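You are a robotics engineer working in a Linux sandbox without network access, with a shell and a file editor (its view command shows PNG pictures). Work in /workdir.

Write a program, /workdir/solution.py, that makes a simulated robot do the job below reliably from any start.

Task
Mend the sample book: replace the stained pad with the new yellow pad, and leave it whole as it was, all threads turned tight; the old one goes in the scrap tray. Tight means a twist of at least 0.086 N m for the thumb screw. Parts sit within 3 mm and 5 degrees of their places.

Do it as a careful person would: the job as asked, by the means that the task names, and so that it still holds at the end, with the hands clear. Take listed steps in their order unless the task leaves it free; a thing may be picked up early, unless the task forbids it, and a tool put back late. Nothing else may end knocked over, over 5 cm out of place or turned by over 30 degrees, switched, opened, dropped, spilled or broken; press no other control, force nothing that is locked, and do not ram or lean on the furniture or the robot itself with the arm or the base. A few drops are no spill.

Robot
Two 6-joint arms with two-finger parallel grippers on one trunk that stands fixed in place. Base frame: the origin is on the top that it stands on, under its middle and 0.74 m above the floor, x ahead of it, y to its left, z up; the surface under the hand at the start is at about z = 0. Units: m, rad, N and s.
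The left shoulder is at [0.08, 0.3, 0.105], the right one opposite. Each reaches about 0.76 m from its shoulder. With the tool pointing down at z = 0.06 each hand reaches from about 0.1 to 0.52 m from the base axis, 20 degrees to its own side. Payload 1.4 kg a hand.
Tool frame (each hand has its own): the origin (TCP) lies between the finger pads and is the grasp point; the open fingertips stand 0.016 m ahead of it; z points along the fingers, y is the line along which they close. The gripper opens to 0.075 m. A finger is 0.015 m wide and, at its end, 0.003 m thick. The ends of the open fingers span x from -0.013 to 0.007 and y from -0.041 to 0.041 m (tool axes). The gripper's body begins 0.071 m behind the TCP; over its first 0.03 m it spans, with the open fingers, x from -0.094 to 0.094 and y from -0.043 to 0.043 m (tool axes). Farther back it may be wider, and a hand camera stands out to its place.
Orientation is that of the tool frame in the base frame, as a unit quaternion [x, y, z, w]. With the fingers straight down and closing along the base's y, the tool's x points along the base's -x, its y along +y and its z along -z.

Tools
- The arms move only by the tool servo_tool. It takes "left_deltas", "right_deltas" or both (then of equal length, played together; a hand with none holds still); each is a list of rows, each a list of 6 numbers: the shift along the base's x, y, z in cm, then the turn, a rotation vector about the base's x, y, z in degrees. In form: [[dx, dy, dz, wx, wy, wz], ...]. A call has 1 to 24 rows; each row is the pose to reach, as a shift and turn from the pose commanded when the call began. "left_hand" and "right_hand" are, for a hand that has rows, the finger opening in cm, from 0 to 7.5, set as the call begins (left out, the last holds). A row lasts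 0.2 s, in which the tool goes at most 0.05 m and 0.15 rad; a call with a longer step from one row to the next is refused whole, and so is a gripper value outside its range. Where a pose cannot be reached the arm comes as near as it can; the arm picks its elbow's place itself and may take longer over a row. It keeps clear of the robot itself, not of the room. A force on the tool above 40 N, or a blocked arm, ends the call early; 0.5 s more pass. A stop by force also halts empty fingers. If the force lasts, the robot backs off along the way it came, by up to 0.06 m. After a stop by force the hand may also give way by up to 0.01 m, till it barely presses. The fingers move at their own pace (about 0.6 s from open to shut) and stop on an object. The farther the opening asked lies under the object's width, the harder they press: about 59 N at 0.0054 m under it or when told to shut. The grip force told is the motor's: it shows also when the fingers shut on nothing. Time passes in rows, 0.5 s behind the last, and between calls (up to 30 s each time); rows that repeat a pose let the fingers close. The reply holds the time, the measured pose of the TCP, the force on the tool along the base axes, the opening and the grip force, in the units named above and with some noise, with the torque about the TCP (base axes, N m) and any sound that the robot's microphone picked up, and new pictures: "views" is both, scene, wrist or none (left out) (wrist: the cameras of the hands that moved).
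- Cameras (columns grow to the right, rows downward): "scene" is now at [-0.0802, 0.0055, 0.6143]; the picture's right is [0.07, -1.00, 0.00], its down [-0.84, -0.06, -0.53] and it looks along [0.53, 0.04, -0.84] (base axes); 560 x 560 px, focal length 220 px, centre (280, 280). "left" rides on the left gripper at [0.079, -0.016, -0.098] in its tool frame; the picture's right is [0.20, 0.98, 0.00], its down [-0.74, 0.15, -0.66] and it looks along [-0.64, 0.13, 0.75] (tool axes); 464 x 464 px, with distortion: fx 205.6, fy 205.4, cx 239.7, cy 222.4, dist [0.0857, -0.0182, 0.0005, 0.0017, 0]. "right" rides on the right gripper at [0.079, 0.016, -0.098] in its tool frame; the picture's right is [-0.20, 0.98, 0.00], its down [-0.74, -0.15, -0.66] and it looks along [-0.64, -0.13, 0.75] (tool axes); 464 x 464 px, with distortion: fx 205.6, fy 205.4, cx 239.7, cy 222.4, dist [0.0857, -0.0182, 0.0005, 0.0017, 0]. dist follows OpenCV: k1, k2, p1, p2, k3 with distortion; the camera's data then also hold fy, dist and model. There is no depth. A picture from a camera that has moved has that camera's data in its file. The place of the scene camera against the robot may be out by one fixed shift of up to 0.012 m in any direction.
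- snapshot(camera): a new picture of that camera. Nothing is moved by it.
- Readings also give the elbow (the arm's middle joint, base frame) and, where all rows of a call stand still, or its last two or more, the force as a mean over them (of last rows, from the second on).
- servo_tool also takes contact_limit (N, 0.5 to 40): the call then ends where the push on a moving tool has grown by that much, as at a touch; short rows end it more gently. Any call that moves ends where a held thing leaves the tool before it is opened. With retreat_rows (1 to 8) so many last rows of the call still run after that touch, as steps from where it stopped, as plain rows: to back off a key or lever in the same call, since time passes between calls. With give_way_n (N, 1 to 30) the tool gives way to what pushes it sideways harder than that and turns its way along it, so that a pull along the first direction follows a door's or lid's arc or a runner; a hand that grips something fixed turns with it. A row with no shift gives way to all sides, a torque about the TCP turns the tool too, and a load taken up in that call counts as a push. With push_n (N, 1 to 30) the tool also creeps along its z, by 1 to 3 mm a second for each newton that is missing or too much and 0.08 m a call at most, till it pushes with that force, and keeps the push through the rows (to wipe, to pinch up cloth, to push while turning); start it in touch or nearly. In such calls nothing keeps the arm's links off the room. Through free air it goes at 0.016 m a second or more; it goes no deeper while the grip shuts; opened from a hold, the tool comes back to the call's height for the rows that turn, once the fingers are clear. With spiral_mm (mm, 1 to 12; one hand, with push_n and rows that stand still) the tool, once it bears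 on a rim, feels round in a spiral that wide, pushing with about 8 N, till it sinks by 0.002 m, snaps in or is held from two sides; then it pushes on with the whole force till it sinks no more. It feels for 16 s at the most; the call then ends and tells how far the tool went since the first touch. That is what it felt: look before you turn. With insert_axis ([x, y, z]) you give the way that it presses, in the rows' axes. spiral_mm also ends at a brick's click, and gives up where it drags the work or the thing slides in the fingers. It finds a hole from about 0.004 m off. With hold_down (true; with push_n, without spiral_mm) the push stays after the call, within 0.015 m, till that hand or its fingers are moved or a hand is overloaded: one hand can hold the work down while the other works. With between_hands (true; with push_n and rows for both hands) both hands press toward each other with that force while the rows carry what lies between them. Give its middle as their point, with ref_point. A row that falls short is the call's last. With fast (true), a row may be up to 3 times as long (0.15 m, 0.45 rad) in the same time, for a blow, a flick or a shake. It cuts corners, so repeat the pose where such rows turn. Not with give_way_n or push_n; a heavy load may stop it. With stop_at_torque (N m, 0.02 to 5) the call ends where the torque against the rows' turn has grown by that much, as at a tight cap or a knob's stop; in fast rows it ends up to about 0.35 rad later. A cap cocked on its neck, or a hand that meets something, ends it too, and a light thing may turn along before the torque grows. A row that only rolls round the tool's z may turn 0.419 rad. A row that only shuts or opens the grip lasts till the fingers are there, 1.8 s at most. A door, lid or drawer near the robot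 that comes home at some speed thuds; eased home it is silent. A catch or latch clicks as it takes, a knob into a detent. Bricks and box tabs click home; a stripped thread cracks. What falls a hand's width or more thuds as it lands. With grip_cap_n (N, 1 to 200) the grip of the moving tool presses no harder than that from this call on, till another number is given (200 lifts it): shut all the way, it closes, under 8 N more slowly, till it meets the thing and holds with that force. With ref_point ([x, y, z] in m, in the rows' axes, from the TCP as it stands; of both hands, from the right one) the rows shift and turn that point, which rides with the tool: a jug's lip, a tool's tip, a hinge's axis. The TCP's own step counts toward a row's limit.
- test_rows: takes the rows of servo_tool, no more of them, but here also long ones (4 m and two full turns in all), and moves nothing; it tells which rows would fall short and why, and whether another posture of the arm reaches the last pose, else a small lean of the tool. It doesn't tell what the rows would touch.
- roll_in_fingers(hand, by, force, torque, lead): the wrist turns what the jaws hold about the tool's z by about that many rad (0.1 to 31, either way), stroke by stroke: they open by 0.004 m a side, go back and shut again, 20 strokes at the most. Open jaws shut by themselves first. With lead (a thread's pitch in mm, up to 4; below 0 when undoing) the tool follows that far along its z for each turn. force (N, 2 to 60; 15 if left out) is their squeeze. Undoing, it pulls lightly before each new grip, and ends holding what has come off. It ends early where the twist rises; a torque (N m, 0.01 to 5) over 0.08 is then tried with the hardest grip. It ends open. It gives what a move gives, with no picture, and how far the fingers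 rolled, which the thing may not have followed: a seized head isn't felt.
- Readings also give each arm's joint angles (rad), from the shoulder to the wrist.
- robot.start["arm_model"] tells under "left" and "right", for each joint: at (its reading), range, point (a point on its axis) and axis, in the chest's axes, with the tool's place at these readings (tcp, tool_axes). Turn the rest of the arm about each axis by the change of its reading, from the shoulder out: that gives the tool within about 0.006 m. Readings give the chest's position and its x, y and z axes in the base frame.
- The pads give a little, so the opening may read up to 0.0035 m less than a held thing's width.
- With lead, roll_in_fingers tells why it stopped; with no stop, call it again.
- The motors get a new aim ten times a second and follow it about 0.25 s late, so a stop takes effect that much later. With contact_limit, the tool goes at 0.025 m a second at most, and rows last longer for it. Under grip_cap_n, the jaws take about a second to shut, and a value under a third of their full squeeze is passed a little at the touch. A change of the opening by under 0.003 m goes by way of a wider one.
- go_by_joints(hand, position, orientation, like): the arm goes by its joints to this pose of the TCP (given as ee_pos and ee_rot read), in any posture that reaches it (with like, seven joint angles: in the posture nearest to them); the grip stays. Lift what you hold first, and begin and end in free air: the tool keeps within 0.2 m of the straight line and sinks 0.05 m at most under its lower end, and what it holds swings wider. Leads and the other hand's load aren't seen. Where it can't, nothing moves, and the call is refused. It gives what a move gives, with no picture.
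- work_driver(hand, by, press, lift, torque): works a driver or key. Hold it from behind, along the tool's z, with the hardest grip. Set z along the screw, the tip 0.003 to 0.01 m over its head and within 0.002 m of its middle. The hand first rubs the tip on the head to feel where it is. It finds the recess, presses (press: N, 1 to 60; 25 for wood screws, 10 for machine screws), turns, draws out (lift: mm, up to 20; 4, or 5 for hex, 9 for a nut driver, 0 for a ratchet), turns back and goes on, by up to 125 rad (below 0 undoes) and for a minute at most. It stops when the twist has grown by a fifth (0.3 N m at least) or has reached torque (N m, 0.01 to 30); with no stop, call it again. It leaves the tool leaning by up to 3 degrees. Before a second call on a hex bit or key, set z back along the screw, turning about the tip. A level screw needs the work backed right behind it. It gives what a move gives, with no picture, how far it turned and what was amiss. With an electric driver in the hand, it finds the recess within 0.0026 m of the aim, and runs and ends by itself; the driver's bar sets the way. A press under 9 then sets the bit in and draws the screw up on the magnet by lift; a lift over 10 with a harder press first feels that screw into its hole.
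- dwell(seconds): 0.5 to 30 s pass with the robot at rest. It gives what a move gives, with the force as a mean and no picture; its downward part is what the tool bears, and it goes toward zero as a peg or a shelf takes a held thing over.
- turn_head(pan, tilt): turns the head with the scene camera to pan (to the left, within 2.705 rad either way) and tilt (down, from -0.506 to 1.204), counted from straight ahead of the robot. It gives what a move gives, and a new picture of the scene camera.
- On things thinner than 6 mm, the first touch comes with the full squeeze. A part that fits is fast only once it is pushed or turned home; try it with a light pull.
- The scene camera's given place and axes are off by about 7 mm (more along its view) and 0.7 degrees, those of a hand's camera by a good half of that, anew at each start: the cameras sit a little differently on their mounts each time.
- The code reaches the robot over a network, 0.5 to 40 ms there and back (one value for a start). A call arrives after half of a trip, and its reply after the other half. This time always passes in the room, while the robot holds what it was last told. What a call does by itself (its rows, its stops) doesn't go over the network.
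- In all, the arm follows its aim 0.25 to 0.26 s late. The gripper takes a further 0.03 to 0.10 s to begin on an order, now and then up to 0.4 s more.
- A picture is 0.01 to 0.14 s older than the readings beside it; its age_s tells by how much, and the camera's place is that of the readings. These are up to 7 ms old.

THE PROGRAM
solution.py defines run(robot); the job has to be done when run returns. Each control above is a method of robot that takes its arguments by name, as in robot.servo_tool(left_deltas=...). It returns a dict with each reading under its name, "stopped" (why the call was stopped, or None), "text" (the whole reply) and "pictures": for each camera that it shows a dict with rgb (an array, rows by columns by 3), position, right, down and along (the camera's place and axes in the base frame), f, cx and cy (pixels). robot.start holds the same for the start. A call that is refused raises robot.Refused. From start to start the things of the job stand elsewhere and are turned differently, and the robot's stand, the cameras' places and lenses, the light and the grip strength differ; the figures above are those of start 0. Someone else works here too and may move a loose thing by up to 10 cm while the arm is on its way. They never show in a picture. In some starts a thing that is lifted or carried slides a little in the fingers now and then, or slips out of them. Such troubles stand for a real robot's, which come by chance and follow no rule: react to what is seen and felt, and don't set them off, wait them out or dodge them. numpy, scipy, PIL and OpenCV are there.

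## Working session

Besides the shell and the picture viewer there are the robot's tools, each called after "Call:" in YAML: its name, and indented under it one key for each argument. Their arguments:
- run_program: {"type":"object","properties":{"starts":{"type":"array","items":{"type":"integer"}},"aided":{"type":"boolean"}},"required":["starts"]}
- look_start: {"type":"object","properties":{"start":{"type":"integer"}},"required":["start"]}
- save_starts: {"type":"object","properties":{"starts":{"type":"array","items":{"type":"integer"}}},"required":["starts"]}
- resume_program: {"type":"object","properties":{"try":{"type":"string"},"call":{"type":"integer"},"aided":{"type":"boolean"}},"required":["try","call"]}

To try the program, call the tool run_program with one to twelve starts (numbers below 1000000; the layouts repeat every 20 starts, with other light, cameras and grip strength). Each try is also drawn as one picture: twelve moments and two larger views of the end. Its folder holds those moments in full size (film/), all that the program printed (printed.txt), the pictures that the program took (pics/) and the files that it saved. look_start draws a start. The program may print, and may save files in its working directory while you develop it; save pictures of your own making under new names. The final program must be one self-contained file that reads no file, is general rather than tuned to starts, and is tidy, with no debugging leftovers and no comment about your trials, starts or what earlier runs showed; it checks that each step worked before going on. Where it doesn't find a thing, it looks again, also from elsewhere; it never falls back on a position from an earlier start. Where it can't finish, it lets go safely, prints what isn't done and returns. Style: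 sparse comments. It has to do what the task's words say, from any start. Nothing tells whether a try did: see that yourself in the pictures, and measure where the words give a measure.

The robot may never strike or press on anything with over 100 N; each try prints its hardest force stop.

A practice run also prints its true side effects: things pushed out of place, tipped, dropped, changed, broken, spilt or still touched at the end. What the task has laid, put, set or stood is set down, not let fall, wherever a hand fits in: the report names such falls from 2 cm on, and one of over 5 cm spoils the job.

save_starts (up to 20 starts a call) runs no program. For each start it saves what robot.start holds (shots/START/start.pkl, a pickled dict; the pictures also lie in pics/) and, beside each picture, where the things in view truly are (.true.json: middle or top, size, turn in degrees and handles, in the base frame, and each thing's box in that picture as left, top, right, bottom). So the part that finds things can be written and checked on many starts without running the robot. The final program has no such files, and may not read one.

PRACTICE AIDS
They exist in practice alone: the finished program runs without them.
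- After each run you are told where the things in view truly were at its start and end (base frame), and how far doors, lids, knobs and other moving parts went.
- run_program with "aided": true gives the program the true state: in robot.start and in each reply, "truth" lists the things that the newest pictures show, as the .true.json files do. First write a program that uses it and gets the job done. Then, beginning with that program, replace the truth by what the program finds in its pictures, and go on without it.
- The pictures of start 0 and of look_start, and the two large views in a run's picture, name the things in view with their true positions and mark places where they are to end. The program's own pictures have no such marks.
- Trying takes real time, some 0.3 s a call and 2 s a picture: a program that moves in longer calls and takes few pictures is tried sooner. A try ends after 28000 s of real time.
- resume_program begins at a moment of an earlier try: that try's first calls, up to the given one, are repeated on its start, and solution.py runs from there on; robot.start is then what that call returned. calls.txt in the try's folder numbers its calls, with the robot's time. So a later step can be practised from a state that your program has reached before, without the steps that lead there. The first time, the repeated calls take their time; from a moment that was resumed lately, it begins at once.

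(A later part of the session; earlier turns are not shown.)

View /workdir/tmp/a.png

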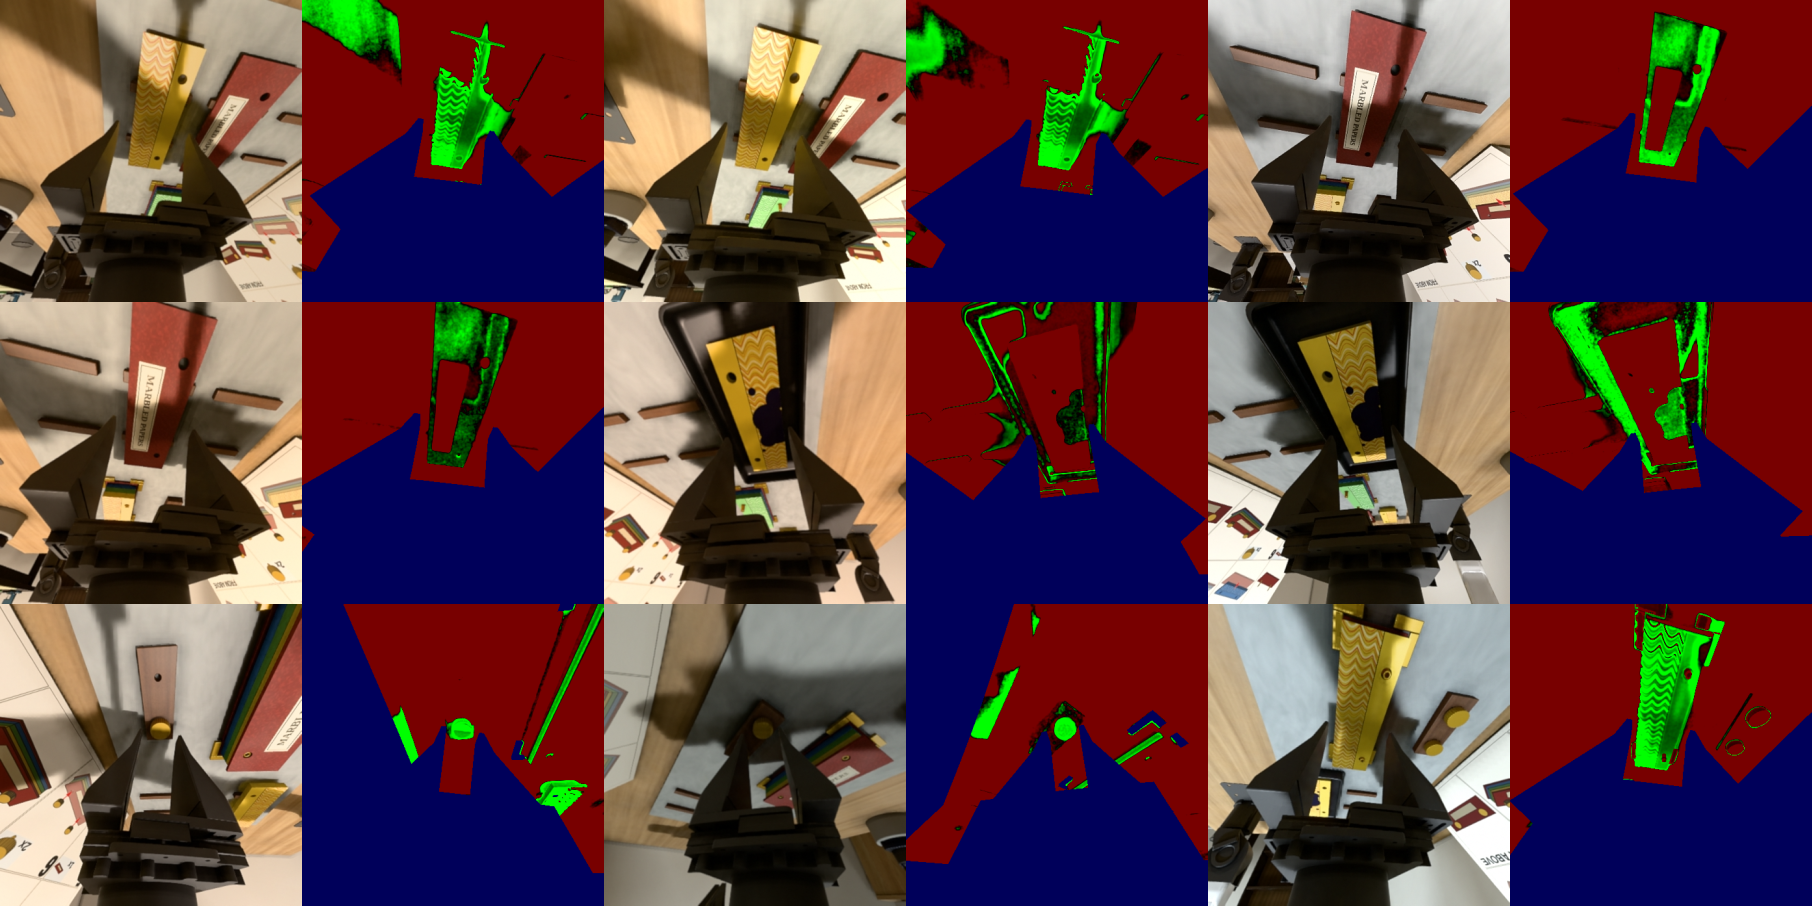

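```bash
cd /workdir && ls -la . src tmp | head -100 && wc -l src/*.py && cat src/a_geometry.py src/b_model.py
```

```text
.:
total 72
drwxr-xr-x 10 agent agent 4096 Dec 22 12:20 .
drwxr-xr-x 22 root  root  4096 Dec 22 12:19 ..
drwxr-xr-x  2 agent agent 4096 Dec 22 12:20 __pycache__
-rw-r--r--  1 agent agent 5132 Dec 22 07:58 dev.py
-rw-r--r--  1 agent agent  913 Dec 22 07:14 flow.py
-rw-r--r--  1 agent agent 1585 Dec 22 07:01 off.py
drwxr-xr-x  4 agent agent 4096 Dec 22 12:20 old
drwxr-xr-x  2 agent agent 4096 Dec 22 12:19 pics
-rw-r--r--  1 agent agent 3651 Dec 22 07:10 replay.py
drwxr-xr-x 46 agent agent 4096 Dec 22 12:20 runs
drwxr-xr-x 22 agent agent 4096 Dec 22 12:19 shots
-rw-r--r--  1 agent agent  136 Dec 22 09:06 solution.py
drwxr-xr-x  3 agent agent 4096 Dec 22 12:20 src
drwxr-xr-x  3 agent agent 4096 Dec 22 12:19 start0
-rw-r--r--  1 agent agent  136 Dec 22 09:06 stub.py
drwxr-xr-x  2 agent agent 4096 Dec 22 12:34 tmp
-rw-r--r--  1 agent agent 1156 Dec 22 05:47 util.py

src:
total 84
drwxr-xr-x  3 agent agent  4096 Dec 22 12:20 .
drwxr-xr-x 10 agent agent  4096 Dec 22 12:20 ..
drwxr-xr-x  2 agent agent  4096 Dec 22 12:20 __pycache__
-rw-r--r--  1 agent agent  2302 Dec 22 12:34 a_geometry.py
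-rw-r--r--  1 agent agent  7515 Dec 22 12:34 b_model.py
-rw-r--r--  1 agent agent 15549 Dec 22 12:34 c_vision.py
-rw-r--r--  1 agent agent 12763 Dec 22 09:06 d_arm.py
-rw-r--r--  1 agent agent  4912 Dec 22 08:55 e_world.py
-rw-r--r--  1 agent agent 18055 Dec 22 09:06 f_job.py

tmp:
total 6172
drwxr-xr-x  2 agent agent    4096 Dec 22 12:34 .
drwxr-xr-x 10 agent agent    4096 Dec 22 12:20 ..
-rw-r--r--  1 agent agent 1424828 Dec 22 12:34 a.png
-rw-r--r--  1 agent agent 3036347 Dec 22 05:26 all.png
-rw-r--r--  1 agent agent    1653 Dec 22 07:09 batch.py
-rw-r--r--  1 agent agent    1850 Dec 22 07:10 batch2.py
-rw-r--r--  1 agent agent    1864 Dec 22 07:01 bias.py
-rw-r--r--  1 agent agent     430 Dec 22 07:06 c2.py
-rw-r--r--  1 agent agent    2381 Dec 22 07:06 conv.py
-rw-r--r--  1 agent agent    1511 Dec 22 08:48 e.py
-rw-r--r--  1 agent agent     709 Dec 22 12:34 ev.py
-rw-r--r--  1 agent agent     913 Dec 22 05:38 g.json
-rw-r--r--  1 agent agent     790 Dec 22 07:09 gold.py
-rw-r--r--  1 agent agent   37142 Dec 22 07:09 gold_16_1.pkl
-rw-r--r--  1 agent agent   39894 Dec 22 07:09 gold_16_7.pkl
-rw-r--r--  1 agent agent  285008 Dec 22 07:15 outs.pkl
-rw-r--r--  1 agent agent   18125 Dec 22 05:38 poses5.pkl
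-rw-r--r--  1 agent agent     432 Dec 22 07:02 r.py
-rw-r--r--  1 agent agent     755 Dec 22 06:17 reach.py
-rw-r--r--  1 agent agent     469 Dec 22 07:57 s.py
-rw-r--r--  1 agent agent     758 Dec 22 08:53 sl.py
-rw-r--r--  1 agent agent    1153 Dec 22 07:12 t.py
-rw-r--r--  1 agent agent     517 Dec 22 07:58 v.py
-rw-r--r--  1 agent agent 1395141 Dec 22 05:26 z.png
   83 src/a_geometry.py
  152 src/b_model.py
  321 src/c_vision.py
  255 src/d_arm.py
   98 src/e_world.py
  371 src/f_job.py
 1280 total
"""Mends the sample book: screws out, cover off, stained pad to scrap, new pad on, cover on, screws tight.

All poses are 4x4 matrices in the frame of the work board: origin under the middle of the book, x toward the screws'
side, z up from the table. The hand cameras are fitted to a model of the board, which corrects the arms' readings.
"""
import cv2
import numpy as np
from scipy.linalg import block_diag
from scipy.spatial import ConvexHull
from scipy.spatial.transform import Rotation

MM = 1e-3
DEG = np.pi / 180
UP = np.array([0., 0., 1.])


# ---------------------------------------------------------------- geometry

def rot(v):
    return cv2.Rodrigues(np.asarray(v, float))[0]


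def frame(R=np.eye(3), p=(0, 0, 0)):
    T = np.eye(4)
    T[:3, :3], T[:3, 3] = R, p
    return T


def at(x, y, z, yaw=0.):
    """An upright pose, from millimetres and radians."""
    return frame(rot(UP * yaw), np.array([x, y, z]) * MM)


def inv(T):
    return frame(T[:3, :3].T, -T[:3, :3].T @ T[:3, 3])


def carry(T, X):
    return X @ T[:3, :3].T + T[:3, 3]


def gap(A, B):
    """The shift and turn that take B to A."""
    return np.r_[A[:3, 3] - B[:3, 3], Rotation.from_matrix(A[:3, :3] @ B[:3, :3].T).as_rotvec()]


def moved(T, d):
    return frame(rot(d[3:]) @ T[:3, :3], T[:3, 3] + d[:3])


def raised(T, dz):
    return frame(T[:3, :3], T[:3, 3] + UP * dz)


def heading(T):
    return np.arctan2(T[1, 0], T[0, 0])


def tilt(T):
    return np.arccos(np.clip(T[2, 2], -1, 1))


def pointing(yaw, lean=0.):
    """Fingers down, the camera looking toward yaw, the fingers leaning that way by lean."""
    return rot(UP * yaw) @ np.diag([-1., 1., -1.]) @ rot([0, -lean, 0])


def lever(arm):
    """Carries a shift and turn about one point over to a point that lies arm from it."""
    A = np.eye(6)
    A[:3, 3:] = np.cross(np.eye(3), arm).T
    return A


def spread(shift, turn, axes=np.eye(3)):
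    """Covariance of a pose from its deviations (mm, degrees) along the given axes."""
    R = np.kron(np.eye(2), axes)
    return R @ np.diag(np.r_[np.ones(3) * shift * MM, np.ones(3) * turn * DEG] ** 2 + 1e-11) @ R.T


def grid(dx, dy, step):
    x, y = np.meshgrid(np.arange(-dx, dx + 1e-6, step), np.arange(-dy, dy + 1e-6, step))
    return np.c_[x.ravel(), y.ravel(), np.zeros(x.size)] * MM
from a_geometry import *
# ---------------------------------------------------------------- models of the things

COLOURS = dict(board=(170, 170, 168), table=(200, 155, 105), wood=(130, 88, 62), brass=(190, 150, 50),
               red=(150, 55, 50), label=(235, 230, 210), yellow=(225, 185, 85), green=(55, 110, 50),
               blue=(45, 80, 125), tray=(50, 50, 52), bore=(45, 28, 18), punch=(105, 82, 30),
               hand=(45, 45, 45), air=(110, 110, 110))
STUFF = {name: i for i, name in enumerate(COLOURS)}


def shade(rgb):
    """Two colour ratios and a little brightness, so that shadows count for little."""
    g = np.log(np.asarray(rgb, np.float32) + 6)
    return np.stack([g[..., 0] - g[..., 1], g[..., 1] - g[..., 2], 0.25 * g.mean(-1)], -1)


SHADES = shade(list(COLOURS.values()))


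class Solid:
    """A convex piece, from its corners in mm; trust weighs its edges in a fit."""

    def __init__(self, corners, stuff, trust=1.):
        v = np.array(corners, float) * MM
        hull = ConvexHull(v)
        self.planes, face = np.unique(hull.equations.round(7), axis=0, return_inverse=True)
        self.stuff, self.trust, self.corners = STUFF[stuff], trust, v
        edges = [(v[np.delete(tri, k)], (face[i], face[j]))
                 for i, (tri, near) in enumerate(zip(hull.simplices, hull.neighbors))
                 for k, j in enumerate(near) if i < j and face[i] != face[j]]
        self.ends, self.sides = map(np.array, zip(*edges))
        run = self.ends[:, 1] - self.ends[:, 0]
        count = np.ceil(np.linalg.norm(run, axis=1) / MM).clip(1, 400 if trust else 1).astype(int)
        self.edge = np.repeat(np.arange(len(count)), count)
        self.runs = (run / count[:, None])[self.edge]
        self.points = self.ends[self.edge, 0] + self.runs * (np.concatenate([*map(np.arange, count)])[:, None] + 0.5)
        self.mid = (v.min(0) + v.max(0)) / 2
        self.radius = np.linalg.norm(v - self.mid, axis=1).max()
        self.group = self.edge if len(self.planes) < 10 else (self.points - self.mid > 0) @ [1, 2, 0]

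    def hit(self, eye, rays):
        depth, face = np.full(len(rays), np.inf), np.zeros(len(rays), int)
        c = self.mid - eye
        near = np.flatnonzero(c @ c - (rays @ c) ** 2 < self.radius ** 2)
        rate = rays[near] @ self.planes[:, :3].T
        rate[np.abs(rate) < 1e-12] = 1e-12
        t = -(self.planes[:, :3] @ eye + self.planes[:, 3]) / rate
        enter = np.where(rate < 0, t, -np.inf)
        first = enter.max(1)
        ok = (first > 0) & (first <= np.where(rate > 0, t, np.inf).min(1))
        depth[near[ok]], face[near] = first[ok], enter.argmax(1)
        return depth, face


def box(x, y, dx, dy, z0, z1, stuff, trust=1.):
    return Solid([(x + a * dx / 2, y + b * dy / 2, z) for a in (-1, 1) for b in (-1, 1) for z in (z0, z1)],
                 stuff, trust)


def disc(x, y, width, z0, z1, stuff, trust=1., sides=16):
    turns = np.arange(sides) * 2 * np.pi / sides
    return Solid([(x + width / 2 * np.cos(a), y + width / 2 * np.sin(a), z) for a in turns for z in (z0, z1)],
                 stuff, trust)


class Body:
    """Solids that move together. cov is how far its pose may be off; seen is the share of its edges last found."""

    def __init__(self, name, solids, pose=np.eye(4), width=0., height=0.):
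        self.name, self.solids, self.pose, self.cov = name, solids, pose, None
        self.width, self.height = width * MM, height * MM
        self.holder, self.seat, self.seen, self.shown = None, None, 0., 0


POSTS = [(15, 55), (15, -55)]
PARKING = [(110, 24), (110, -24)]
RESTS = [(-60, 225), (30, 225), (120, 225), (40, -225), (130, -225)]
BOARD_TOP, REST_TOP, BLOCK_TOP, GREEN_TOP, PAD_TOP, POST_TOP, COVER_TOP, TRAY_FLOOR = 12, 20, 24, 34, 43, 46, 47, 16
SHANK, HEAD_TOP = 8, 13


def make_board():
    solids = [box(0, 0, 1600, 2000, -20, 0, 'table', 0), box(25, 0, 300, 680, 0, BOARD_TOP, 'board'),
              box(110, 0, 32, 90, BOARD_TOP, BLOCK_TOP, 'wood')]
    solids += [box(x, y + side, 68, 10, BOARD_TOP, 19.8, 'wood') for x, y in RESTS for side in (-35, 35)]
    solids += [disc(x, y, 6.2, 23, 24.02, 'bore') for x, y in PARKING]
    leaflet = [(x, y, z) for x, z in ((198, 0), (265, 270), (400, 270), (400, 0)) for y in (-330, 330)]
    solids += [Solid(leaflet, 'hand', 0)]
    for a in (-1, 1):
        for b in (-1, 1):
            solids += [box(a * 33.9, b * 75.3, 7.4, 32.6, BOARD_TOP, 16.7, 'brass', 0.25),
                       box(a * 25.8, b * 87.9, 23.6, 7.4, BOARD_TOP, 16.7, 'brass', 0.25)]
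    return Body('work board', solids)


def make_book():
    solids = [box(0, 0, 58, 166, BOARD_TOP, 16, 'red', 0.1), box(0, 0, 52, 160, 16, 25, 'blue', 0.1),
              box(0, 0, 52, 160, 25, GREEN_TOP, 'green')]
    return Body('book', solids + [disc(x, y, 6, GREEN_TOP, POST_TOP, 'brass', 0.5) for x, y in POSTS])


def make_pad(name, pose):
    solids = [box(0, 0, 52, 160, 0, 9, 'yellow')] + [disc(x, y, 8.2, 8.9, 9.02, 'punch') for x, y in POSTS]
    return Body(name, solids, pose, 52, 9)


def make_cover(pose):
    solids = [box(0, 0, 58, 166, 0, 4, 'red'), box(-10, 0, 22.4, 100.6, 3, 4.05, 'label', 1.5)]
    return Body('cover', solids, pose, 58, 4)


def make_screw(name, pose):
    solids = [disc(0, 0, 21.7, 3.3, HEAD_TOP, 'brass', sides=36), disc(0, 0, 10, 0, 3.3, 'brass', 0),
              disc(0, 0, 4, -SHANK, 0, 'brass', 0)]
    return Body(name, solids, pose, 22, HEAD_TOP)


def make_tray(pose):
    rim = [(41, 100), (47.5, 93.5), (47.5, -93.5), (41, -100), (-41, -100), (-47.5, -93.5), (-47.5, 93.5), (-41, 100)]
    walls = [Solid([(x - np.sign(x) * inset, y - np.sign(y) * inset, z) for x, y in ends
                    for inset, z in ((0, 22), (3, 22), (5.5, 0), (8.5, 0))], 'tray', 0.2)
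             for ends in zip(rim, rim[1:] + rim[:1])]
    return Body('scrap tray', walls + [box(0, 0, 80, 185, 0, TRAY_FLOOR - BOARD_TOP, 'tray', 0)], pose, 95, 22)


# Sections through a finger (tool axes, mm): z, front x, back x, thickness.
FINGER = np.array([(-72, 9, -75, 31), (-42, 8, -50, 17.2), (-13, 6.6, -31, 6.5), (17, 5, -8, 2.6)])


def make_hand(tool, opening, slack):
    """What the gripper hides from view, grown by slack (mm)."""
    solids = [Solid([(x + np.sign(x) * slack, side * (opening / MM / 2 + y), z + slack)
                     for z, *xs, thick in part for x in xs for y in (-slack, thick + slack)], 'hand', 0)
              for part in (FINGER[2:], FINGER[:3]) for side in (-1, 1)]
    solids += [box(-38, 0, 104, 96, -260, -58, 'hand', 0)]
    return Body('hand', solids, tool)


def hand_points(width, opening):
    """Points that fill the room which the gripper needs to close from this opening on this width."""
    z = np.arange(17., -72, -3)
    front, back, thick = (np.interp(z, FINGER[:, 0], column) for column in FINGER.T[1:])
    way = (opening - width) / MM / 2 + thick + 2
    fingers = [np.c_[back + a * (front - back), side * (width / MM / 2 + b * way), z] * MM
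               for a in np.linspace(0, 1, 7) for b in np.linspace(0, 1, 5) for side in (-1, 1)]
    return np.vstack([*fingers, grid(94, 43, 8) - UP * 71 * MM])


# Edges of a finger as its camera sees them (tool axes, mm, y from the gripping face) and the points taken on each.
FINGER_EDGES = [((7.86, 17.09, -42), (6.52, 6.41, -12.91), 12), ((6.52, 6.41, -12.91), (4.8, 2.49, 16.86), 12),
                ((4.8, 0, 16.86), (-7.92, 0, 16.86), 4), ((-7.92, 0, 16.86), (-26.56, 0, -8), 8),
                ((-26.56, 0, -8), (-46.74, 0, -38), 8)]
```

```bash
cd /workdir && cat src/c_vision.py src/d_arm.py
```

```text
from b_model import *
# ---------------------------------------------------------------- seeing

# how far an edge is sought, and the misfit that counts as usual (px), stage by stage
NEAR = ((3, 0.8), (2, 0.5), (1.5, 0.35))
WIDE = ((8, 3), (5, 1.5)) + NEAR
FAR = ((24, 6), (20, 5), (12, 3)) + WIDE


class View:
    def __init__(self, picture):
        self.rgb = picture['rgb'].astype(np.float32)
        self.shade = shade(cv2.GaussianBlur(self.rgb, (0, 0), 0.8))
        self.size = np.array(self.rgb.shape[1::-1])
        self.f = np.array([picture['f'], picture.get('fy', picture['f'])])
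        self.centre = np.array([picture['cx'], picture['cy']]) - 0.5
        self.dist = np.array(picture.get('dist', np.zeros(5)), float)
        axes = np.array([picture['right'], picture['down'], picture['along']]).T
        self.pose = self.told = frame(Rotation.from_matrix(axes).as_matrix(), picture['position'])

    def bend(self, p):
        k1, k2, p1, p2, k3 = self.dist
        x, y = p[..., 0], p[..., 1]
        r = np.minimum(x * x + y * y, 3.5)
        g = 1 + r * (k1 + r * (k2 + r * k3))
        return np.stack([x * g + 2 * p1 * x * y + p2 * (r + 2 * x * x),
                         y * g + p1 * (r + 2 * y * y) + 2 * p2 * x * y], -1)

    def pixel(self, X):
        Y = (X - self.pose[:3, 3]) @ self.pose[:3, :3]
        return self.bend(Y[..., :2] / np.maximum(Y[..., 2:], 1e-3)) * self.f + self.centre

    def ray(self, uv):
        want = (uv - self.centre) / self.f
        p = want.copy()
        for _ in range(8):
            p += 0.9 * (want - self.bend(p))
        d = np.concatenate([p, np.ones_like(p[..., :1])], -1) @ self.pose[:3, :3].T
        return d / np.linalg.norm(d, axis=-1, keepdims=True)

    def inside(self, uv, rim=4):
        return ((uv > rim) & (uv < self.size - 1 - rim)).all(-1)

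    def normals(self, X, along):
        t = self.pixel(X + 0.01 * along) - self.pixel(X)
        return t[:, ::-1] * [-1, 1] / (np.linalg.norm(t, axis=1)[:, None] + 1e-12)


def sample(image, uv):
    n = uv.size // 2
    grid = np.zeros((n // 1000 + 1, 1000, 2), np.float32)
    grid.reshape(-1, 2)[:n] = uv.reshape(-1, 2)
    out = cv2.remap(image, grid, None, cv2.INTER_LINEAR, borderMode=cv2.BORDER_REPLICATE)
    return out.reshape(-1, 3)[:n].reshape(*uv.shape[:-1], 3)


def pick(edges, which):
    return {key: value[which] for key, value in edges.items()}


def cast(eye, rays, bodies):
    """Depth, stuff and surface normal of the model along these rays."""
    shape, rays = rays.shape[:-1], rays.reshape(-1, 3)
    depth, stuff, facing = np.full(len(rays), np.inf), np.full(len(rays), -1), np.zeros((len(rays), 3))
    for body in bodies:
        R = body.pose[:3, :3]
        origin, local = carry(inv(body.pose), eye), rays @ R
        for solid in body.solids:
            t, face = solid.hit(origin, local)
            m = t < depth
            depth[m], stuff[m], facing[m] = t[m], solid.stuff, solid.planes[face[m], :3] @ R.T
    return depth.reshape(shape), stuff.reshape(shape), facing.reshape(*shape, 3)


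def relief(bodies):
    """Gives a function that tells by how much the lowest of some points clears the tops of the bodies."""
    rays = grid(400, 500, 2) - 50 * UP
    rays /= np.linalg.norm(rays, axis=1)[:, None]
    top = (50 + cast(50 * UP, rays, bodies)[0] * rays[:, 2]).reshape(501, 401)

    def clearance(X):
        column, row = (X[:, :2] / MM / 2 + [200.5, 250.5]).astype(int).clip(0, [400, 500]).T
        return (X[:, 2] - top[row, column]).min()
    return clearance


def outline(view, bodies, wanted, step=3., margin=2.5):
    """Points on the visible outlines of the wanted bodies, step pixels apart, with the stuff expected on either side."""
    parts = []
    for k, body in enumerate(wanted):
        eye = carry(inv(body.pose), view.pose[:3, 3])
        for solid in (s for s in body.solids if s.trust):
            front = (solid.planes[:, :3] @ eye + solid.planes[:, 3] > 0)[solid.sides]
            m = (front.sum(1) == 1)[solid.edge]
            parts.append((carry(body.pose, solid.points[m]), solid.runs[m] @ body.pose[:3, :3].T,
                          np.full(m.sum(), k), np.full(m.sum(), solid.trust), np.full(m.sum(), solid.stuff),
                          40 * len(parts) + solid.group[m]))
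    E = dict(zip(('X', 'along', 'body', 'trust', 'own', 'edge'), map(np.concatenate, zip(*parts))))
    E['uv'] = view.pixel(E['X'])
    E = pick(E, view.inside(E['uv'], 6) & ((E['X'] - view.pose[:3, 3]) @ view.pose[:3, 2] > 0.02))
    way = np.linalg.norm(view.pixel(E['X'] + E['along']) - E['uv'], axis=1).cumsum()
    E = pick(E, np.diff(way // step, prepend=0) > 0)
    E['n'] = view.normals(E['X'], E['along'])
    across = np.array([-margin, -0.3, 0.3, margin])[:, None]
    depth, stuff, facing = cast(view.pose[:3, 3], view.ray(E['uv'][:, None] + across * E['n'][:, None]), bodies)
    E['sides'] = stuff[:, 1:3]
    E['clean'] = ((facing[:, [0, 3]] * facing[:, [1, 2]]).sum(-1) > 0.7).all(1)
    ok = (stuff[:, 0] == stuff[:, 1]) & (stuff[:, 2] == stuff[:, 3]) & (stuff[:, 1] != stuff[:, 2])
    nearer = np.linalg.norm(E['X'] - view.pose[:3, 3], axis=1)[:, None] - depth[:, 1:3]
    ok &= (nearer < np.where(E['sides'] == E['own'][:, None], 12, 3) * MM).all(1)
    ok &= (E['sides'] == E['own'][:, None]).any(1) & ((stuff >= 0) & (stuff != STUFF['hand'])).all(1)
    return pick(E, ok)


def seek(view, E, reach):
    """How far along its normal each edge point is found in the picture (px), and how clearly."""
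    tangent = E['n'][:, None, ::-1] * [1, -1]
    want = SHADES[E['sides'][:, 1]] - SHADES[E['sides'][:, 0]]
    want /= (want ** 2).sum(1)[:, None]

    def profile(offsets):
        uv = E['uv'][:, None] + offsets[..., None] * E['n'][:, None]
        return sum(sample(view.rgb, uv + k * tangent) for k in (-1, 0, 1)) / 3

    s = np.arange(-reach - 1.5, reach + 1.51, 0.5)
    level = (shade(profile(s[None])) * want[:, None]).sum(-1)
    rise = (level[:, 6:] - level[:, :-6]).clip(0, 1)
    best = (rise * np.exp(-0.5 * (s[3:-3] / (reach + 1)) ** 2)).argmax(1)
    offset, rise = s[3:-3][best], rise[np.arange(len(best)), best]
    if reach > 3:
        return offset, rise * (rise > 0.3)
    for _ in range(3):
        rgb = profile(offset[:, None] + np.arange(-2.5, 2.51, 0.5))
        light = rgb ** 2.2
        a, b = light[:, :2].mean(1)[:, None], light[:, -2:].mean(1)[:, None]
        mix = ((light - a) * (b - a)).sum(-1) / (((b - a) ** 2).sum(-1) + 1e-6)
        step = (0.5 - mix[:, 1:-1]).sum(1) * 0.5
        offset = offset + step.clip(-1, 1)
    a, b = rgb[:, :2].mean(1), rgb[:, -2:].mean(1)
    good = (((shade(b) - shade(a)) * want).sum(1) > 0.3) & (np.abs(step) < 0.3)
    good &= (np.abs(mix - 0.5).max(1) < 1) & (np.abs(offset) < reach + 0.5)
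    return offset, good * (np.linalg.norm(b - a, axis=1) / 50).clip(0, 1) * np.where(E['clean'], 1, 0.4)


def slopes(view, E, pivot):
    """Change of each edge point along its normal for a small shift, and turn about pivot, of what it lies on."""
    G = np.stack([((view.pixel(E['X'] + 1e-5 * a) - E['uv']) * E['n']).sum(1) / 1e-5 for a in np.eye(3)], 1)
    return np.hstack([G, np.cross(E['X'] - pivot, G)])


def solve(J, r, weight, info, pull, scale):
    """Robust least squares with a prior; gives the step, its covariance and what is left."""
    d = np.zeros(J.shape[1])
    for k in np.geomspace(4, 1, 8):
        Jw = J.T * (weight / (1 + ((r - J @ d) / (scale * k)) ** 2) ** 2 / (2 * scale) ** 2)
        H = Jw @ J + info
        d = np.linalg.solve(H, Jw @ r + info @ pull)
    return d, np.linalg.inv(H), r - J @ d


def agreement(view, E, uv, normals):
    """How well the colours beside the edge points would suit the model if the points lay at uv."""
    want = SHADES[E['sides'][:, 1]] - SHADES[E['sides'][:, 0]]
    got = sample(view.shade, uv + 2 * normals) - sample(view.shade, uv - 2 * normals)
    return ((1 - ((got - want) ** 2).sum(-1) / (want ** 2).sum(1)).clip(0, 1) * view.inside(uv)).mean(-1)


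def thin(E, most):
    return pick(E, slice(None, None, len(E['X']) // most + 1))


def swing_camera(view, bodies, wanted, turn):
    """Tries turns of the camera up to this angle and keeps the one that suits the picture best."""
    E = thin(outline(view, bodies, wanted, 6), 300)
    if len(E['X']) < 10:
        return
    eye, R = view.pose[:3, 3], view.pose[:3, :3]
    steps = np.arange(-turn, turn + 1e-6, 0.015)
    turns = [rot(R @ [a, b, c]) for a in steps for b in steps for c in np.arange(-0.6 * turn, 0.61 * turn, 0.03)]
    score = agreement(view, E, view.pixel((E['X'] - eye) @ np.array(turns) + eye), E['n'])
    view.pose = frame(turns[score.argmax()] @ R, eye)


def fit(view, cov, bodies, wanted, riding=(), swing=0., stages=WIDE):
    """Fits the camera, and those wanted bodies that have a covariance, to the picture.

    riding are the bodies that move with the camera. Returns how well the result suits the picture."""
    loose = [b for b in wanted if b.cov is not None]
    start, priors = view.pose, [b.pose for b in loose]
    links = np.eye(6 + 6 * len(loose))
    for i, b in enumerate(loose):
        if b.holder in loose:
            k = loose.index(b.holder)
            links[6 * i + 6:6 * i + 12, 6 * k + 6:6 * k + 12] = lever(b.pose[:3, 3] - b.holder.pose[:3, 3])
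    info = np.linalg.inv(links @ block_diag(cov, *[b.cov for b in loose]) @ links.T)

    def ride(before):
        step = view.pose @ inv(before)
        for b in riding:
            b.pose = step @ b.pose
        priors[:] = [step @ p if b in riding else p for b, p in zip(loose, priors)]

    if swing:
        swing_camera(view, bodies, [b for b in wanted if b not in riding], swing)
        ride(start)
    for reach, scale in stages:
        E = outline(view, bodies, wanted, 5 if reach > 2 else 3, 0.7 * reach if reach > 8 else 2.5)
        r, weight = seek(view, E, reach)
        alike = np.bincount(E['edge'], weight, 1)[E['edge']]
        J = np.zeros((len(r), len(info)))
        J[:, :6] = -slopes(view, E, view.pose[:3, 3]) * ~np.array([b in riding for b in wanted])[E['body'], None]
        for i, b in enumerate(loose):
            m = E['body'] == wanted.index(b)
            J[m, 6 * i + 6:6 * i + 12] = slopes(view, pick(E, m), b.pose[:3, 3])
        pull = np.concatenate([gap(start, view.pose)] + [gap(p, b.pose) for p, b in zip(priors, loose)])
        d, post, left = solve(J, r, 2 * weight * E['trust'] / (1 + alike / max(4, 2 * reach)), info, pull, scale)
        for i, b in enumerate(loose):
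            b.pose = moved(b.pose, d[6 * i + 6:6 * i + 12])
        before, view.pose = view.pose, moved(view.pose, d[:6])
        ride(before)
    E['found'] = (weight > 0) & (np.abs(left) < 1)
    E['left'] = left
    for k, b in enumerate(wanted):
        m = E['body'] == k
        b.shown, b.seen = m.sum(), E['found'][m].sum() / max(m.sum(), 1)
    view.edges, view.cov = E, post[:6, :6]
    merit = (weight > 0) * E['trust'] / (1 + (left / 0.6) ** 2) / (1 + np.bincount(E['edge'], minlength=1)[E['edge']] / 8)
    return merit.sum() - 0.25 * (pull - d) @ info @ (pull - d)


def best_fit(view, bodies, wanted, riding, ways):
    """Fits in each way (handicap, covariance, swing, stages), keeps the best result and tells which that was."""
    def state():
        return [dict(vars(x)) for x in (view, *bodies)]

    def restore(saved):
        for x, values in zip((view, *bodies), saved):
            vars(x).update(values)

    start, merits, states = state(), [], []
    for handicap, cov, swing, stages in ways:
        restore(start)
        merits.append(fit(view, cov, bodies, wanted, riding, swing, stages) - handicap)
        states.append(state())
    restore(states[np.argmax(merits)])
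    view.merits = merits
    return np.argmax(merits)


def finger_edges(view, opening):
    X, along = [], []
    for side in (-1, 1):
        for a, b, n in FINGER_EDGES:
            a, b = ((np.array(p) * MM + [0, opening / 2, 0]) * [1, side, 1] for p in (a, b))
            X.append(a + (np.arange(n)[:, None] + 1) / (n + 1) * (b - a))
            along.append(np.tile(side * (b - a), (n, 1)))
    X, along = np.vstack(X), np.vstack(along)
    return dict(X=X, uv=view.pixel(X), n=view.normals(X, along), clean=np.ones(len(X), bool),
                sides=np.tile([STUFF['hand'], STUFF['air']], (len(X), 1)))


def find_mount(shots, told):
    """The hand camera's true pose in the tool frame, from pictures of the empty fingers and their openings."""
    poses = [view.pose for view, _ in shots]
    shifts = np.mgrid[-18:19, -18:19].reshape(2, -1).T
    score = 0
    for view, opening in shots:
        view.pose = told
        E = finger_edges(view, opening)
        uv = E['uv'] + shifts[:, None]
        rise = sample(view.shade, uv + 1.5 * E['n']) - sample(view.shade, uv - 1.5 * E['n'])
        score = score + rise[..., 2].clip(-0.1, 0.12).mean(1)
    mount = told @ frame(p=np.r_[-shifts[score.argmax()] * 0.125 / view.f, 0])
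    info = np.zeros((7, 7))
    info[:6, :6], info[6, 6] = np.linalg.inv(spread(3.5, 0.3)), 0.15 ** -2
    for reach, scale in ((5, 2), (4, 1.5), (3, 1), (2, 0.5), (2, 0.3), (1.5, 0.25)):
        parts = []
        for view, opening in shots:
            view.pose = mount
            E = finger_edges(view, opening)
            parts.append((np.c_[-slopes(view, E, mount[:3, 3]), np.ones(len(E['X']))], *seek(view, E, reach)))
        J, r, weight = map(np.concatenate, zip(*parts))
        d, _, left = solve(J, r, weight, info, np.r_[gap(told, mount), 0], scale)
        mount = moved(mount, d[:6])
    for (view, _), pose in zip(shots, poses):
        view.pose = pose
    return mount, np.mean((weight > 0) & (np.abs(left) < 0.6))


def sweep(view, backdrop, bodies, poses, shifts):
    """Tries the bodies at each pose with each shift; gives (score, pose) of the best shift for each pose."""
    keep, found = [b.pose for b in bodies], []
    for pose in poses:
        for b, p in zip(bodies, keep):
            b.pose = pose @ inv(keep[0]) @ p
        E = thin(outline(view, backdrop + bodies, bodies, 3), 150)
        if len(E['X']) > 5:
            score = agreement(view, E, view.pixel(E['X'] + shifts[:, None]), E['n'])
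            found.append((score.max(), frame(p=shifts[score.argmax()]) @ pose))
    for b, p in zip(bodies, keep):
        b.pose = p
    return sorted(found, key=lambda f: -f[0])


class Clue:
    """What a picture shows of a thing's colour where the other bodies have none, pixel by pixel from -1 to 1."""

    def __init__(self, view, others, thing):
        self.view, self.thing = view, thing
        self.rays = view.ray(np.mgrid[:view.size[1], :view.size[0]].transpose(1, 2, 0)[..., ::-1].astype(float))
        depth, behind, _ = cast(view.pose[:3, 3], self.rays, others)
        self.spots = view.pose[:3, 3] + self.rays * np.minimum(depth, 9)[..., None]
        got, own, board = view.shade, thing.solids[0].stuff, STUFF['board']
        if (behind == board).sum() > 3000:
            got = got - np.median(got[behind == board], 0) + SHADES[board]
        off = ((got[:, :, None] - SHADES[:STUFF['bore']]) ** 2).sum(-1)
        apart = ((SHADES[behind] - SHADES[own]) ** 2).sum(-1)
        self.counts = (apart > 0.04) & (behind != STUFF['hand']) & (behind >= 0)
        rivals = ((SHADES[:STUFF['bore']] - SHADES[own]) ** 2).sum(-1) > 0.1
        rival = np.minimum(off[..., rivals].min(-1), ((got - SHADES[behind]) ** 2).sum(-1))
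        self.proof = ((rival - off[..., own]) / (rival + off[..., own] + 0.01) * 2).clip(-1, 1) * self.counts
from c_vision import *
# ---------------------------------------------------------------- moving

JOINTS = [0, 1, 3, 4, 5, 6]
FRICTION = np.array([6, 19, 16, 10, 10, 12]) * 1e-3     # rad by which each joint trails its command
PULSE = np.array([7, 32, 22, 10, 14, 14]) * 1e-3       # rad of a one-row pulse at which each joint breaks loose
COARSE = np.array([250, 200, 500, 60, 60, 60])          # per rad: how much rather the other joints make a correction
PLAY = 0.003                                            # rad of backlash to either side, at a guess
TIP = 17 * MM
OFFSETS, FOOTING, SAG, BACKLASH, MOUNT = slice(0, 6), slice(6, 12), slice(12, 16), slice(16, 22), slice(22, 28)


class Trouble(Exception):
    pass


class Chain:
    """The arm's kinematics as the motors read them, in the base frame."""

    def __init__(self, start, hand):
        model = start['arm_model'][hand]
        chest = frame(np.array(start['chest axes']).T, start['chest position'])
        self.rest = np.array(model['at'])[JOINTS]
        self.low, self.high = np.array(model['range'])[JOINTS].T
        self.points = carry(chest, np.array(model['point'])[JOINTS])
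        axes = np.array(model['axis'])[JOINTS] @ chest[:3, :3].T
        self.axes = axes / np.linalg.norm(axes, axis=1)[:, None]
        self.tool = chest @ frame(Rotation.from_matrix(np.array(model['tool_axes']).T).as_matrix(), model['tcp'])

    def forward(self, q):
        T, axes, points = np.eye(4), np.zeros((6, 3)), np.zeros((6, 3))
        for j, (axis, point, turn) in enumerate(zip(self.axes, self.points, q - self.rest)):
            axes[j], points[j] = T[:3, :3] @ axis, carry(T, point)
            R = rot(axis * turn)
            T = T @ frame(R, point - R @ point)
        T = T @ self.tool
        return T, np.vstack([np.cross(axes, T[:3, 3] - points).T, axes.T])

    def margin(self, q):
        return -1. if q is None else min((q - self.low).min(), (self.high - q).min())


class Arm:
    """One arm. error holds what pictures have taught about it, in the parts that the slices above name."""

    def __init__(self, job, name):
        self.job, self.name, self.side = job, name, 1 if name == 'left' else -1
        self.chain = Chain(job.robot.start, name)
        self.q = self.command = self.held = self.grip = None
        self.away = True
        self.route, self.shots = [], []
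        self.pulse, self.bias, self.slack = np.array([PULSE, PULSE]), np.zeros(6), np.zeros(6)
        self.read(job.robot.start)
        self.anchor()
        self.rest_load = self.load(*self.chain.forward(self.q))
        self.finger_mount = inv(self.told) @ View(job.robot.start['pictures'][name]).told
        mount = spread(0.3, 0.35)
        mount[:3, :3] += np.outer(self.finger_mount[:3, 3], self.finger_mount[:3, 3]) * 0.012 ** 2
        self.error = np.zeros(28)
        self.error[BACKLASH.start] = PLAY
        self.cov = block_diag(np.diag((np.array([1.2, 1.5, 1.5, 2, 2, 2.5]) * DEG) ** 2),
                              spread([12, 12, 3], [0.7, 0.7, 0]), np.diag([0.05, 0.1, 0.3, 0.3]) ** 2,
                              np.diag([0.6, 0.3, 0.3, 0.3, 0.3, 0.3]) ** 2 * PLAY ** 2, mount)

    def read(self, reply):
        self.told = frame(Rotation.from_quat(reply[self.name + '_ee_rot']).as_matrix(), reply[self.name + '_ee_pos'])
        self.opening = reply[self.name + '_gripper_width']
        self.twist = reply[self.name + '_ft_torque'][2]
        q = np.array(reply[self.name + '_joint angles'])[JOINTS]
        T, J = self.chain.forward(q)
        w = np.repeat([1e4, 1.2e3], 3)
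        q = q + np.linalg.lstsq(np.vstack([J * w[:, None], 2e3 * np.eye(6)]),
                                np.r_[gap(self.told, T) * w, np.zeros(6)], rcond=None)[0]
        if self.q is not None:
            step = np.abs(q - self.q)
            for a, b in zip([self.q, *self.route], [*self.route, q]):
                self.slack = (self.slack + (b - a) / PLAY).clip(-1, 1)
            self.cov[:6, :6] += np.diag((np.minimum(step, 0.002) * (step > 0.0008) + 0.008 * step) ** 2)
        self.q, self.route = q, []

    def anchor(self):
        """Takes the commanded pose to be where the arm stands, as after a call that moved it by itself."""
        self.aim = self.chain.forward(self.q)[0]

    @staticmethod
    def load(T, J):
        return (J[2] + np.cross(J[3:].T, T[:3, :3] @ [-0.04, 0, -0.11])[:, 2])[1:5]

    def model(self, q):
        """True tool pose at these readings, with its derivatives by the joints and by the error terms."""
        load = self.load(*self.chain.forward(q)) - self.rest_load
        sag = np.r_[0, load * self.error[SAG], 0]
        T, J = self.chain.forward(q + self.error[OFFSETS] + sag - self.slack * self.error[BACKLASH])
        shoulder = frame(p=self.chain.points[0])
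        footing = moved(self.job.base @ shoulder, self.error[FOOTING])
        T, J = footing @ inv(shoulder) @ T, np.kron(np.eye(2), footing[:3, :3]) @ J
        return T, J, np.hstack([J, lever(T[:3, 3] - footing[:3, 3]), J[:, 1:5] * load, -J * self.slack])

    @property
    def mount(self):
        return moved(np.eye(4), self.error[MOUNT]) @ self.finger_mount

    @property
    def tool(self):
        return self.model(self.q)[0]

    def joints_for(self, T, q=None):
        q = np.array(self.chain.rest if q is None else q)
        for _ in range(30):
            now, J, _ = self.model(q)
            miss = gap(T, now)
            if np.abs(miss).max() < 2e-5:
                return q
            d = np.linalg.solve(J.T @ J + 1e-6 * np.eye(6), J.T @ miss)
            q += d * min(1, 0.5 / np.abs(d).max())
        return None

    def margin(self, T):
        return self.chain.margin(self.joints_for(T))

    def bearing(self, point):
        d = point - carry(self.job.base, self.chain.points[0])
        return np.arctan2(d[1], d[0])

    def eased(self, T, q=None, margin=0.035):
        """Joints for T, leaning the tool outward as far as the reach asks for."""
        axis = rot(UP * self.bearing(T[:3, 3])) @ [0, -1, 0]
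        for lean in np.arange(0, 30, 1.5) * DEG:
            found = self.joints_for(frame(rot(axis * lean) @ T[:3, :3], T[:3, 3]), q)
            if self.chain.margin(found) >= margin:
                return found
        raise Trouble(f'the {self.name} arm cannot reach its goal')

    def play(self, path, opening=None, **options):
        """Commands these joint positions in turn, as rows of servo_tool."""
        poses, pace, self.command = [self.aim], 3 if options.get('fast') else 1, path[-1]
        for q in path:
            T = self.chain.forward(np.clip(q + self.bias, self.chain.low + 0.004, self.chain.high - 0.004))[0]
            before, d = poses[-1], gap(T, poses[-1])
            n = int(max(np.linalg.norm(d[:3]) / 0.045, np.linalg.norm(d[3:]) / 0.14) / pace) + 1
            poses += [moved(before, d * (k + 1) / n) for k in range(n)]
        if opening is not None:
            options[self.name + '_hand'] = round(float(np.clip(opening * 100, 0, 7.5)), 2)
        for i in range(1, len(poses), 20):
            part = poses[i:i + 20]
            options[self.name + '_deltas'] = [(gap(T, self.aim) * np.repeat([100, 1 / DEG], 3)).tolist() for T in part]
            reply = self.job.call('servo_tool', **options)
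            self.aim = part[-1]
            if reply['stopped'] or 'short by' in reply['text']:
                self.anchor()
            if reply['stopped']:
                raise Trouble(f"the {self.name} arm was stopped: {reply['stopped']}")
        return reply

    def follow(self, path, **options):
        """Goes along a joint path, leading each joint by its friction."""
        path = np.array([self.q, *path])
        lead = 0.8 * FRICTION * np.tanh(np.diff(path, axis=0) / 0.0015)
        rows, self.route = path[1:] + lead, list(path[1:-2])
        return self.play([*rows, rows[-1], path[-1]], **options)

    def line(self, T, speed=0.02):
        """A joint path that takes the tool straight to T, at about speed (m a row)."""
        start, end = self.tool, self.eased(T)
        length = max(np.linalg.norm(T[:3, 3] - start[:3, 3]), 0.2 * np.abs(end - self.q).max())
        n = int(1.5 * length / speed) + 2
        path = [self.q]
        for t in (1 - np.cos(np.pi * np.arange(1, n) / n)) / 2:
            R = self.model(self.q + t * (end - self.q))[0][:3, :3]
            path.append(self.eased(frame(R, start[:3, 3] + t * (T[:3, 3] - start[:3, 3])), path[-1], 0.01))
        return path[1:] + [end]

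    def glide(self, T, speed=0.02, **options):
        """Goes straight to T through free air, and learns from where it lands how the arm sags."""
        path = self.line(T, speed)
        went = np.abs(path[-1] - self.q) > 0.01
        reply = self.follow(path, **options)
        self.bias += 0.25 * went * (path[-1] - self.q).clip(-0.015, 0.015)
        return reply

    def trim(self, T, tolerance, offset=np.eye(4), tries=12):
        """Brings the frame at offset from the tool to T by short pulses; tolerance is in mm and degrees."""
        weight = 1 / (np.array(tolerance) * np.repeat([MM, DEG], 3))
        for _ in range(tries):
            tool, J, _ = self.model(self.q)
            miss = gap(T, tool @ offset) * weight
            if np.abs(miss).max() < 1:
                return True
            J = lever(tool[:3, :3] @ offset[:3, 3]) @ J * weight[:, None]
            free = np.ones(6, bool)
            for _ in range(3):
                A = J * free
                step = np.linalg.solve(A.T @ A + np.diag((COARSE * 0.3) ** 2), A.T @ miss)
                ahead = np.where(step > 0, self.chain.high - self.q, self.q - self.chain.low)
                free &= (np.linalg.norm(J * step, axis=0) > 0.4) & (np.abs(step) > PULSE / 25) & (ahead > 0.02)
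            if not free.any():
                break
            before, way, size = self.q, np.sign(step) * free, np.abs(step).clip(0, 0.02)
            which = (way > 0).astype(int), np.arange(6)
            self.play([before + way * (self.pulse[which] + 1.2 * size), before + way * size])
            went = (self.q - before) * way
            self.pulse[which] += free * np.where(went < 0.0005, 0.15 * PULSE, 0.5 * (size - went).clip(-0.01, 0.004))
            self.pulse = self.pulse.clip(0.3 * PULSE, 2 * PULSE)
        return False

    def press(self, depth):
        """Lowers the tool by the shoulder alone, which keeps it from straying sideways."""
        shoulder = np.eye(6)[1] / -self.model(self.q)[1][2, 1]
        lead = np.sign(shoulder * depth) * FRICTION
        steps = np.linspace(0, depth, int(abs(depth) / (1.5 * MM)) + 2)
        self.play([self.q + lead + shoulder * d for d in [*steps, depth, depth]])

    def roll(self, yaw):
        """Turns the hand by its last joint alone, so that a push is kept."""
        turn = np.eye(6)[5] * yaw / self.model(self.q)[1][5, 5]
        self.play([self.command + turn * t for t in np.linspace(0, 1, 12).tolist() + [1, 1]])

    def rise(self, lift, speed=0.005):
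        """Lifts the tool straight up by at least this much."""
        goal = raised(self.tool, lift)
        if lift > 4 * MM:
            self.glide(goal, speed)
        for extra in range(3):
            short = goal[2, 3] - self.tool[2, 3]
            if short > MM:
                self.press(-short - extra * MM)

    def fingers(self, opening, **options):
        """Opens or shuts the fingers where the arm stands, and waits until they are there."""
        options[self.name + '_hand'] = round(float(min(opening * 100, 7.5)), 2)
        options[self.name + '_deltas'] = [[0] * 6]
        for _ in range(4):
            reply = self.job.call('servo_tool', **options)
            if reply['stopped']:
                self.anchor()
            if self.opening > min(opening, 0.075) - 2 * MM if opening else reply[self.name + '_gripper_force'] > 15:
                return

    def camera(self):
        """Expected pose of the hand's camera, and how it depends on the error terms."""
        T, _, G = self.model(self.q)
        return T @ self.mount, lever(T[:3, :3] @ self.mount[:3, 3]) @ np.hstack([G, np.kron(np.eye(2), T[:3, :3])])

    def unsettled(self):
        """The covariance of the error terms if something unforeseen has happened to the arm or the board."""
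        return self.cov + np.diag(np.r_[np.array([0, 0, 0, 0.5, 0.5, 0.5]) * DEG, np.full(3, 2.5 * MM), np.zeros(19)] ** 2)

    def learn(self, pose, cov):
        """Takes in a fitted camera pose."""
        for _ in range(2):
            expected, G = self.camera()
            S = G @ self.cov @ G.T + 1e-10 * np.eye(6)
            K = self.cov @ G.T @ np.linalg.inv(S)
            self.error = self.error + K @ gap(pose, expected)
        self.cov = self.cov - K @ (S - cov) @ K.T
```

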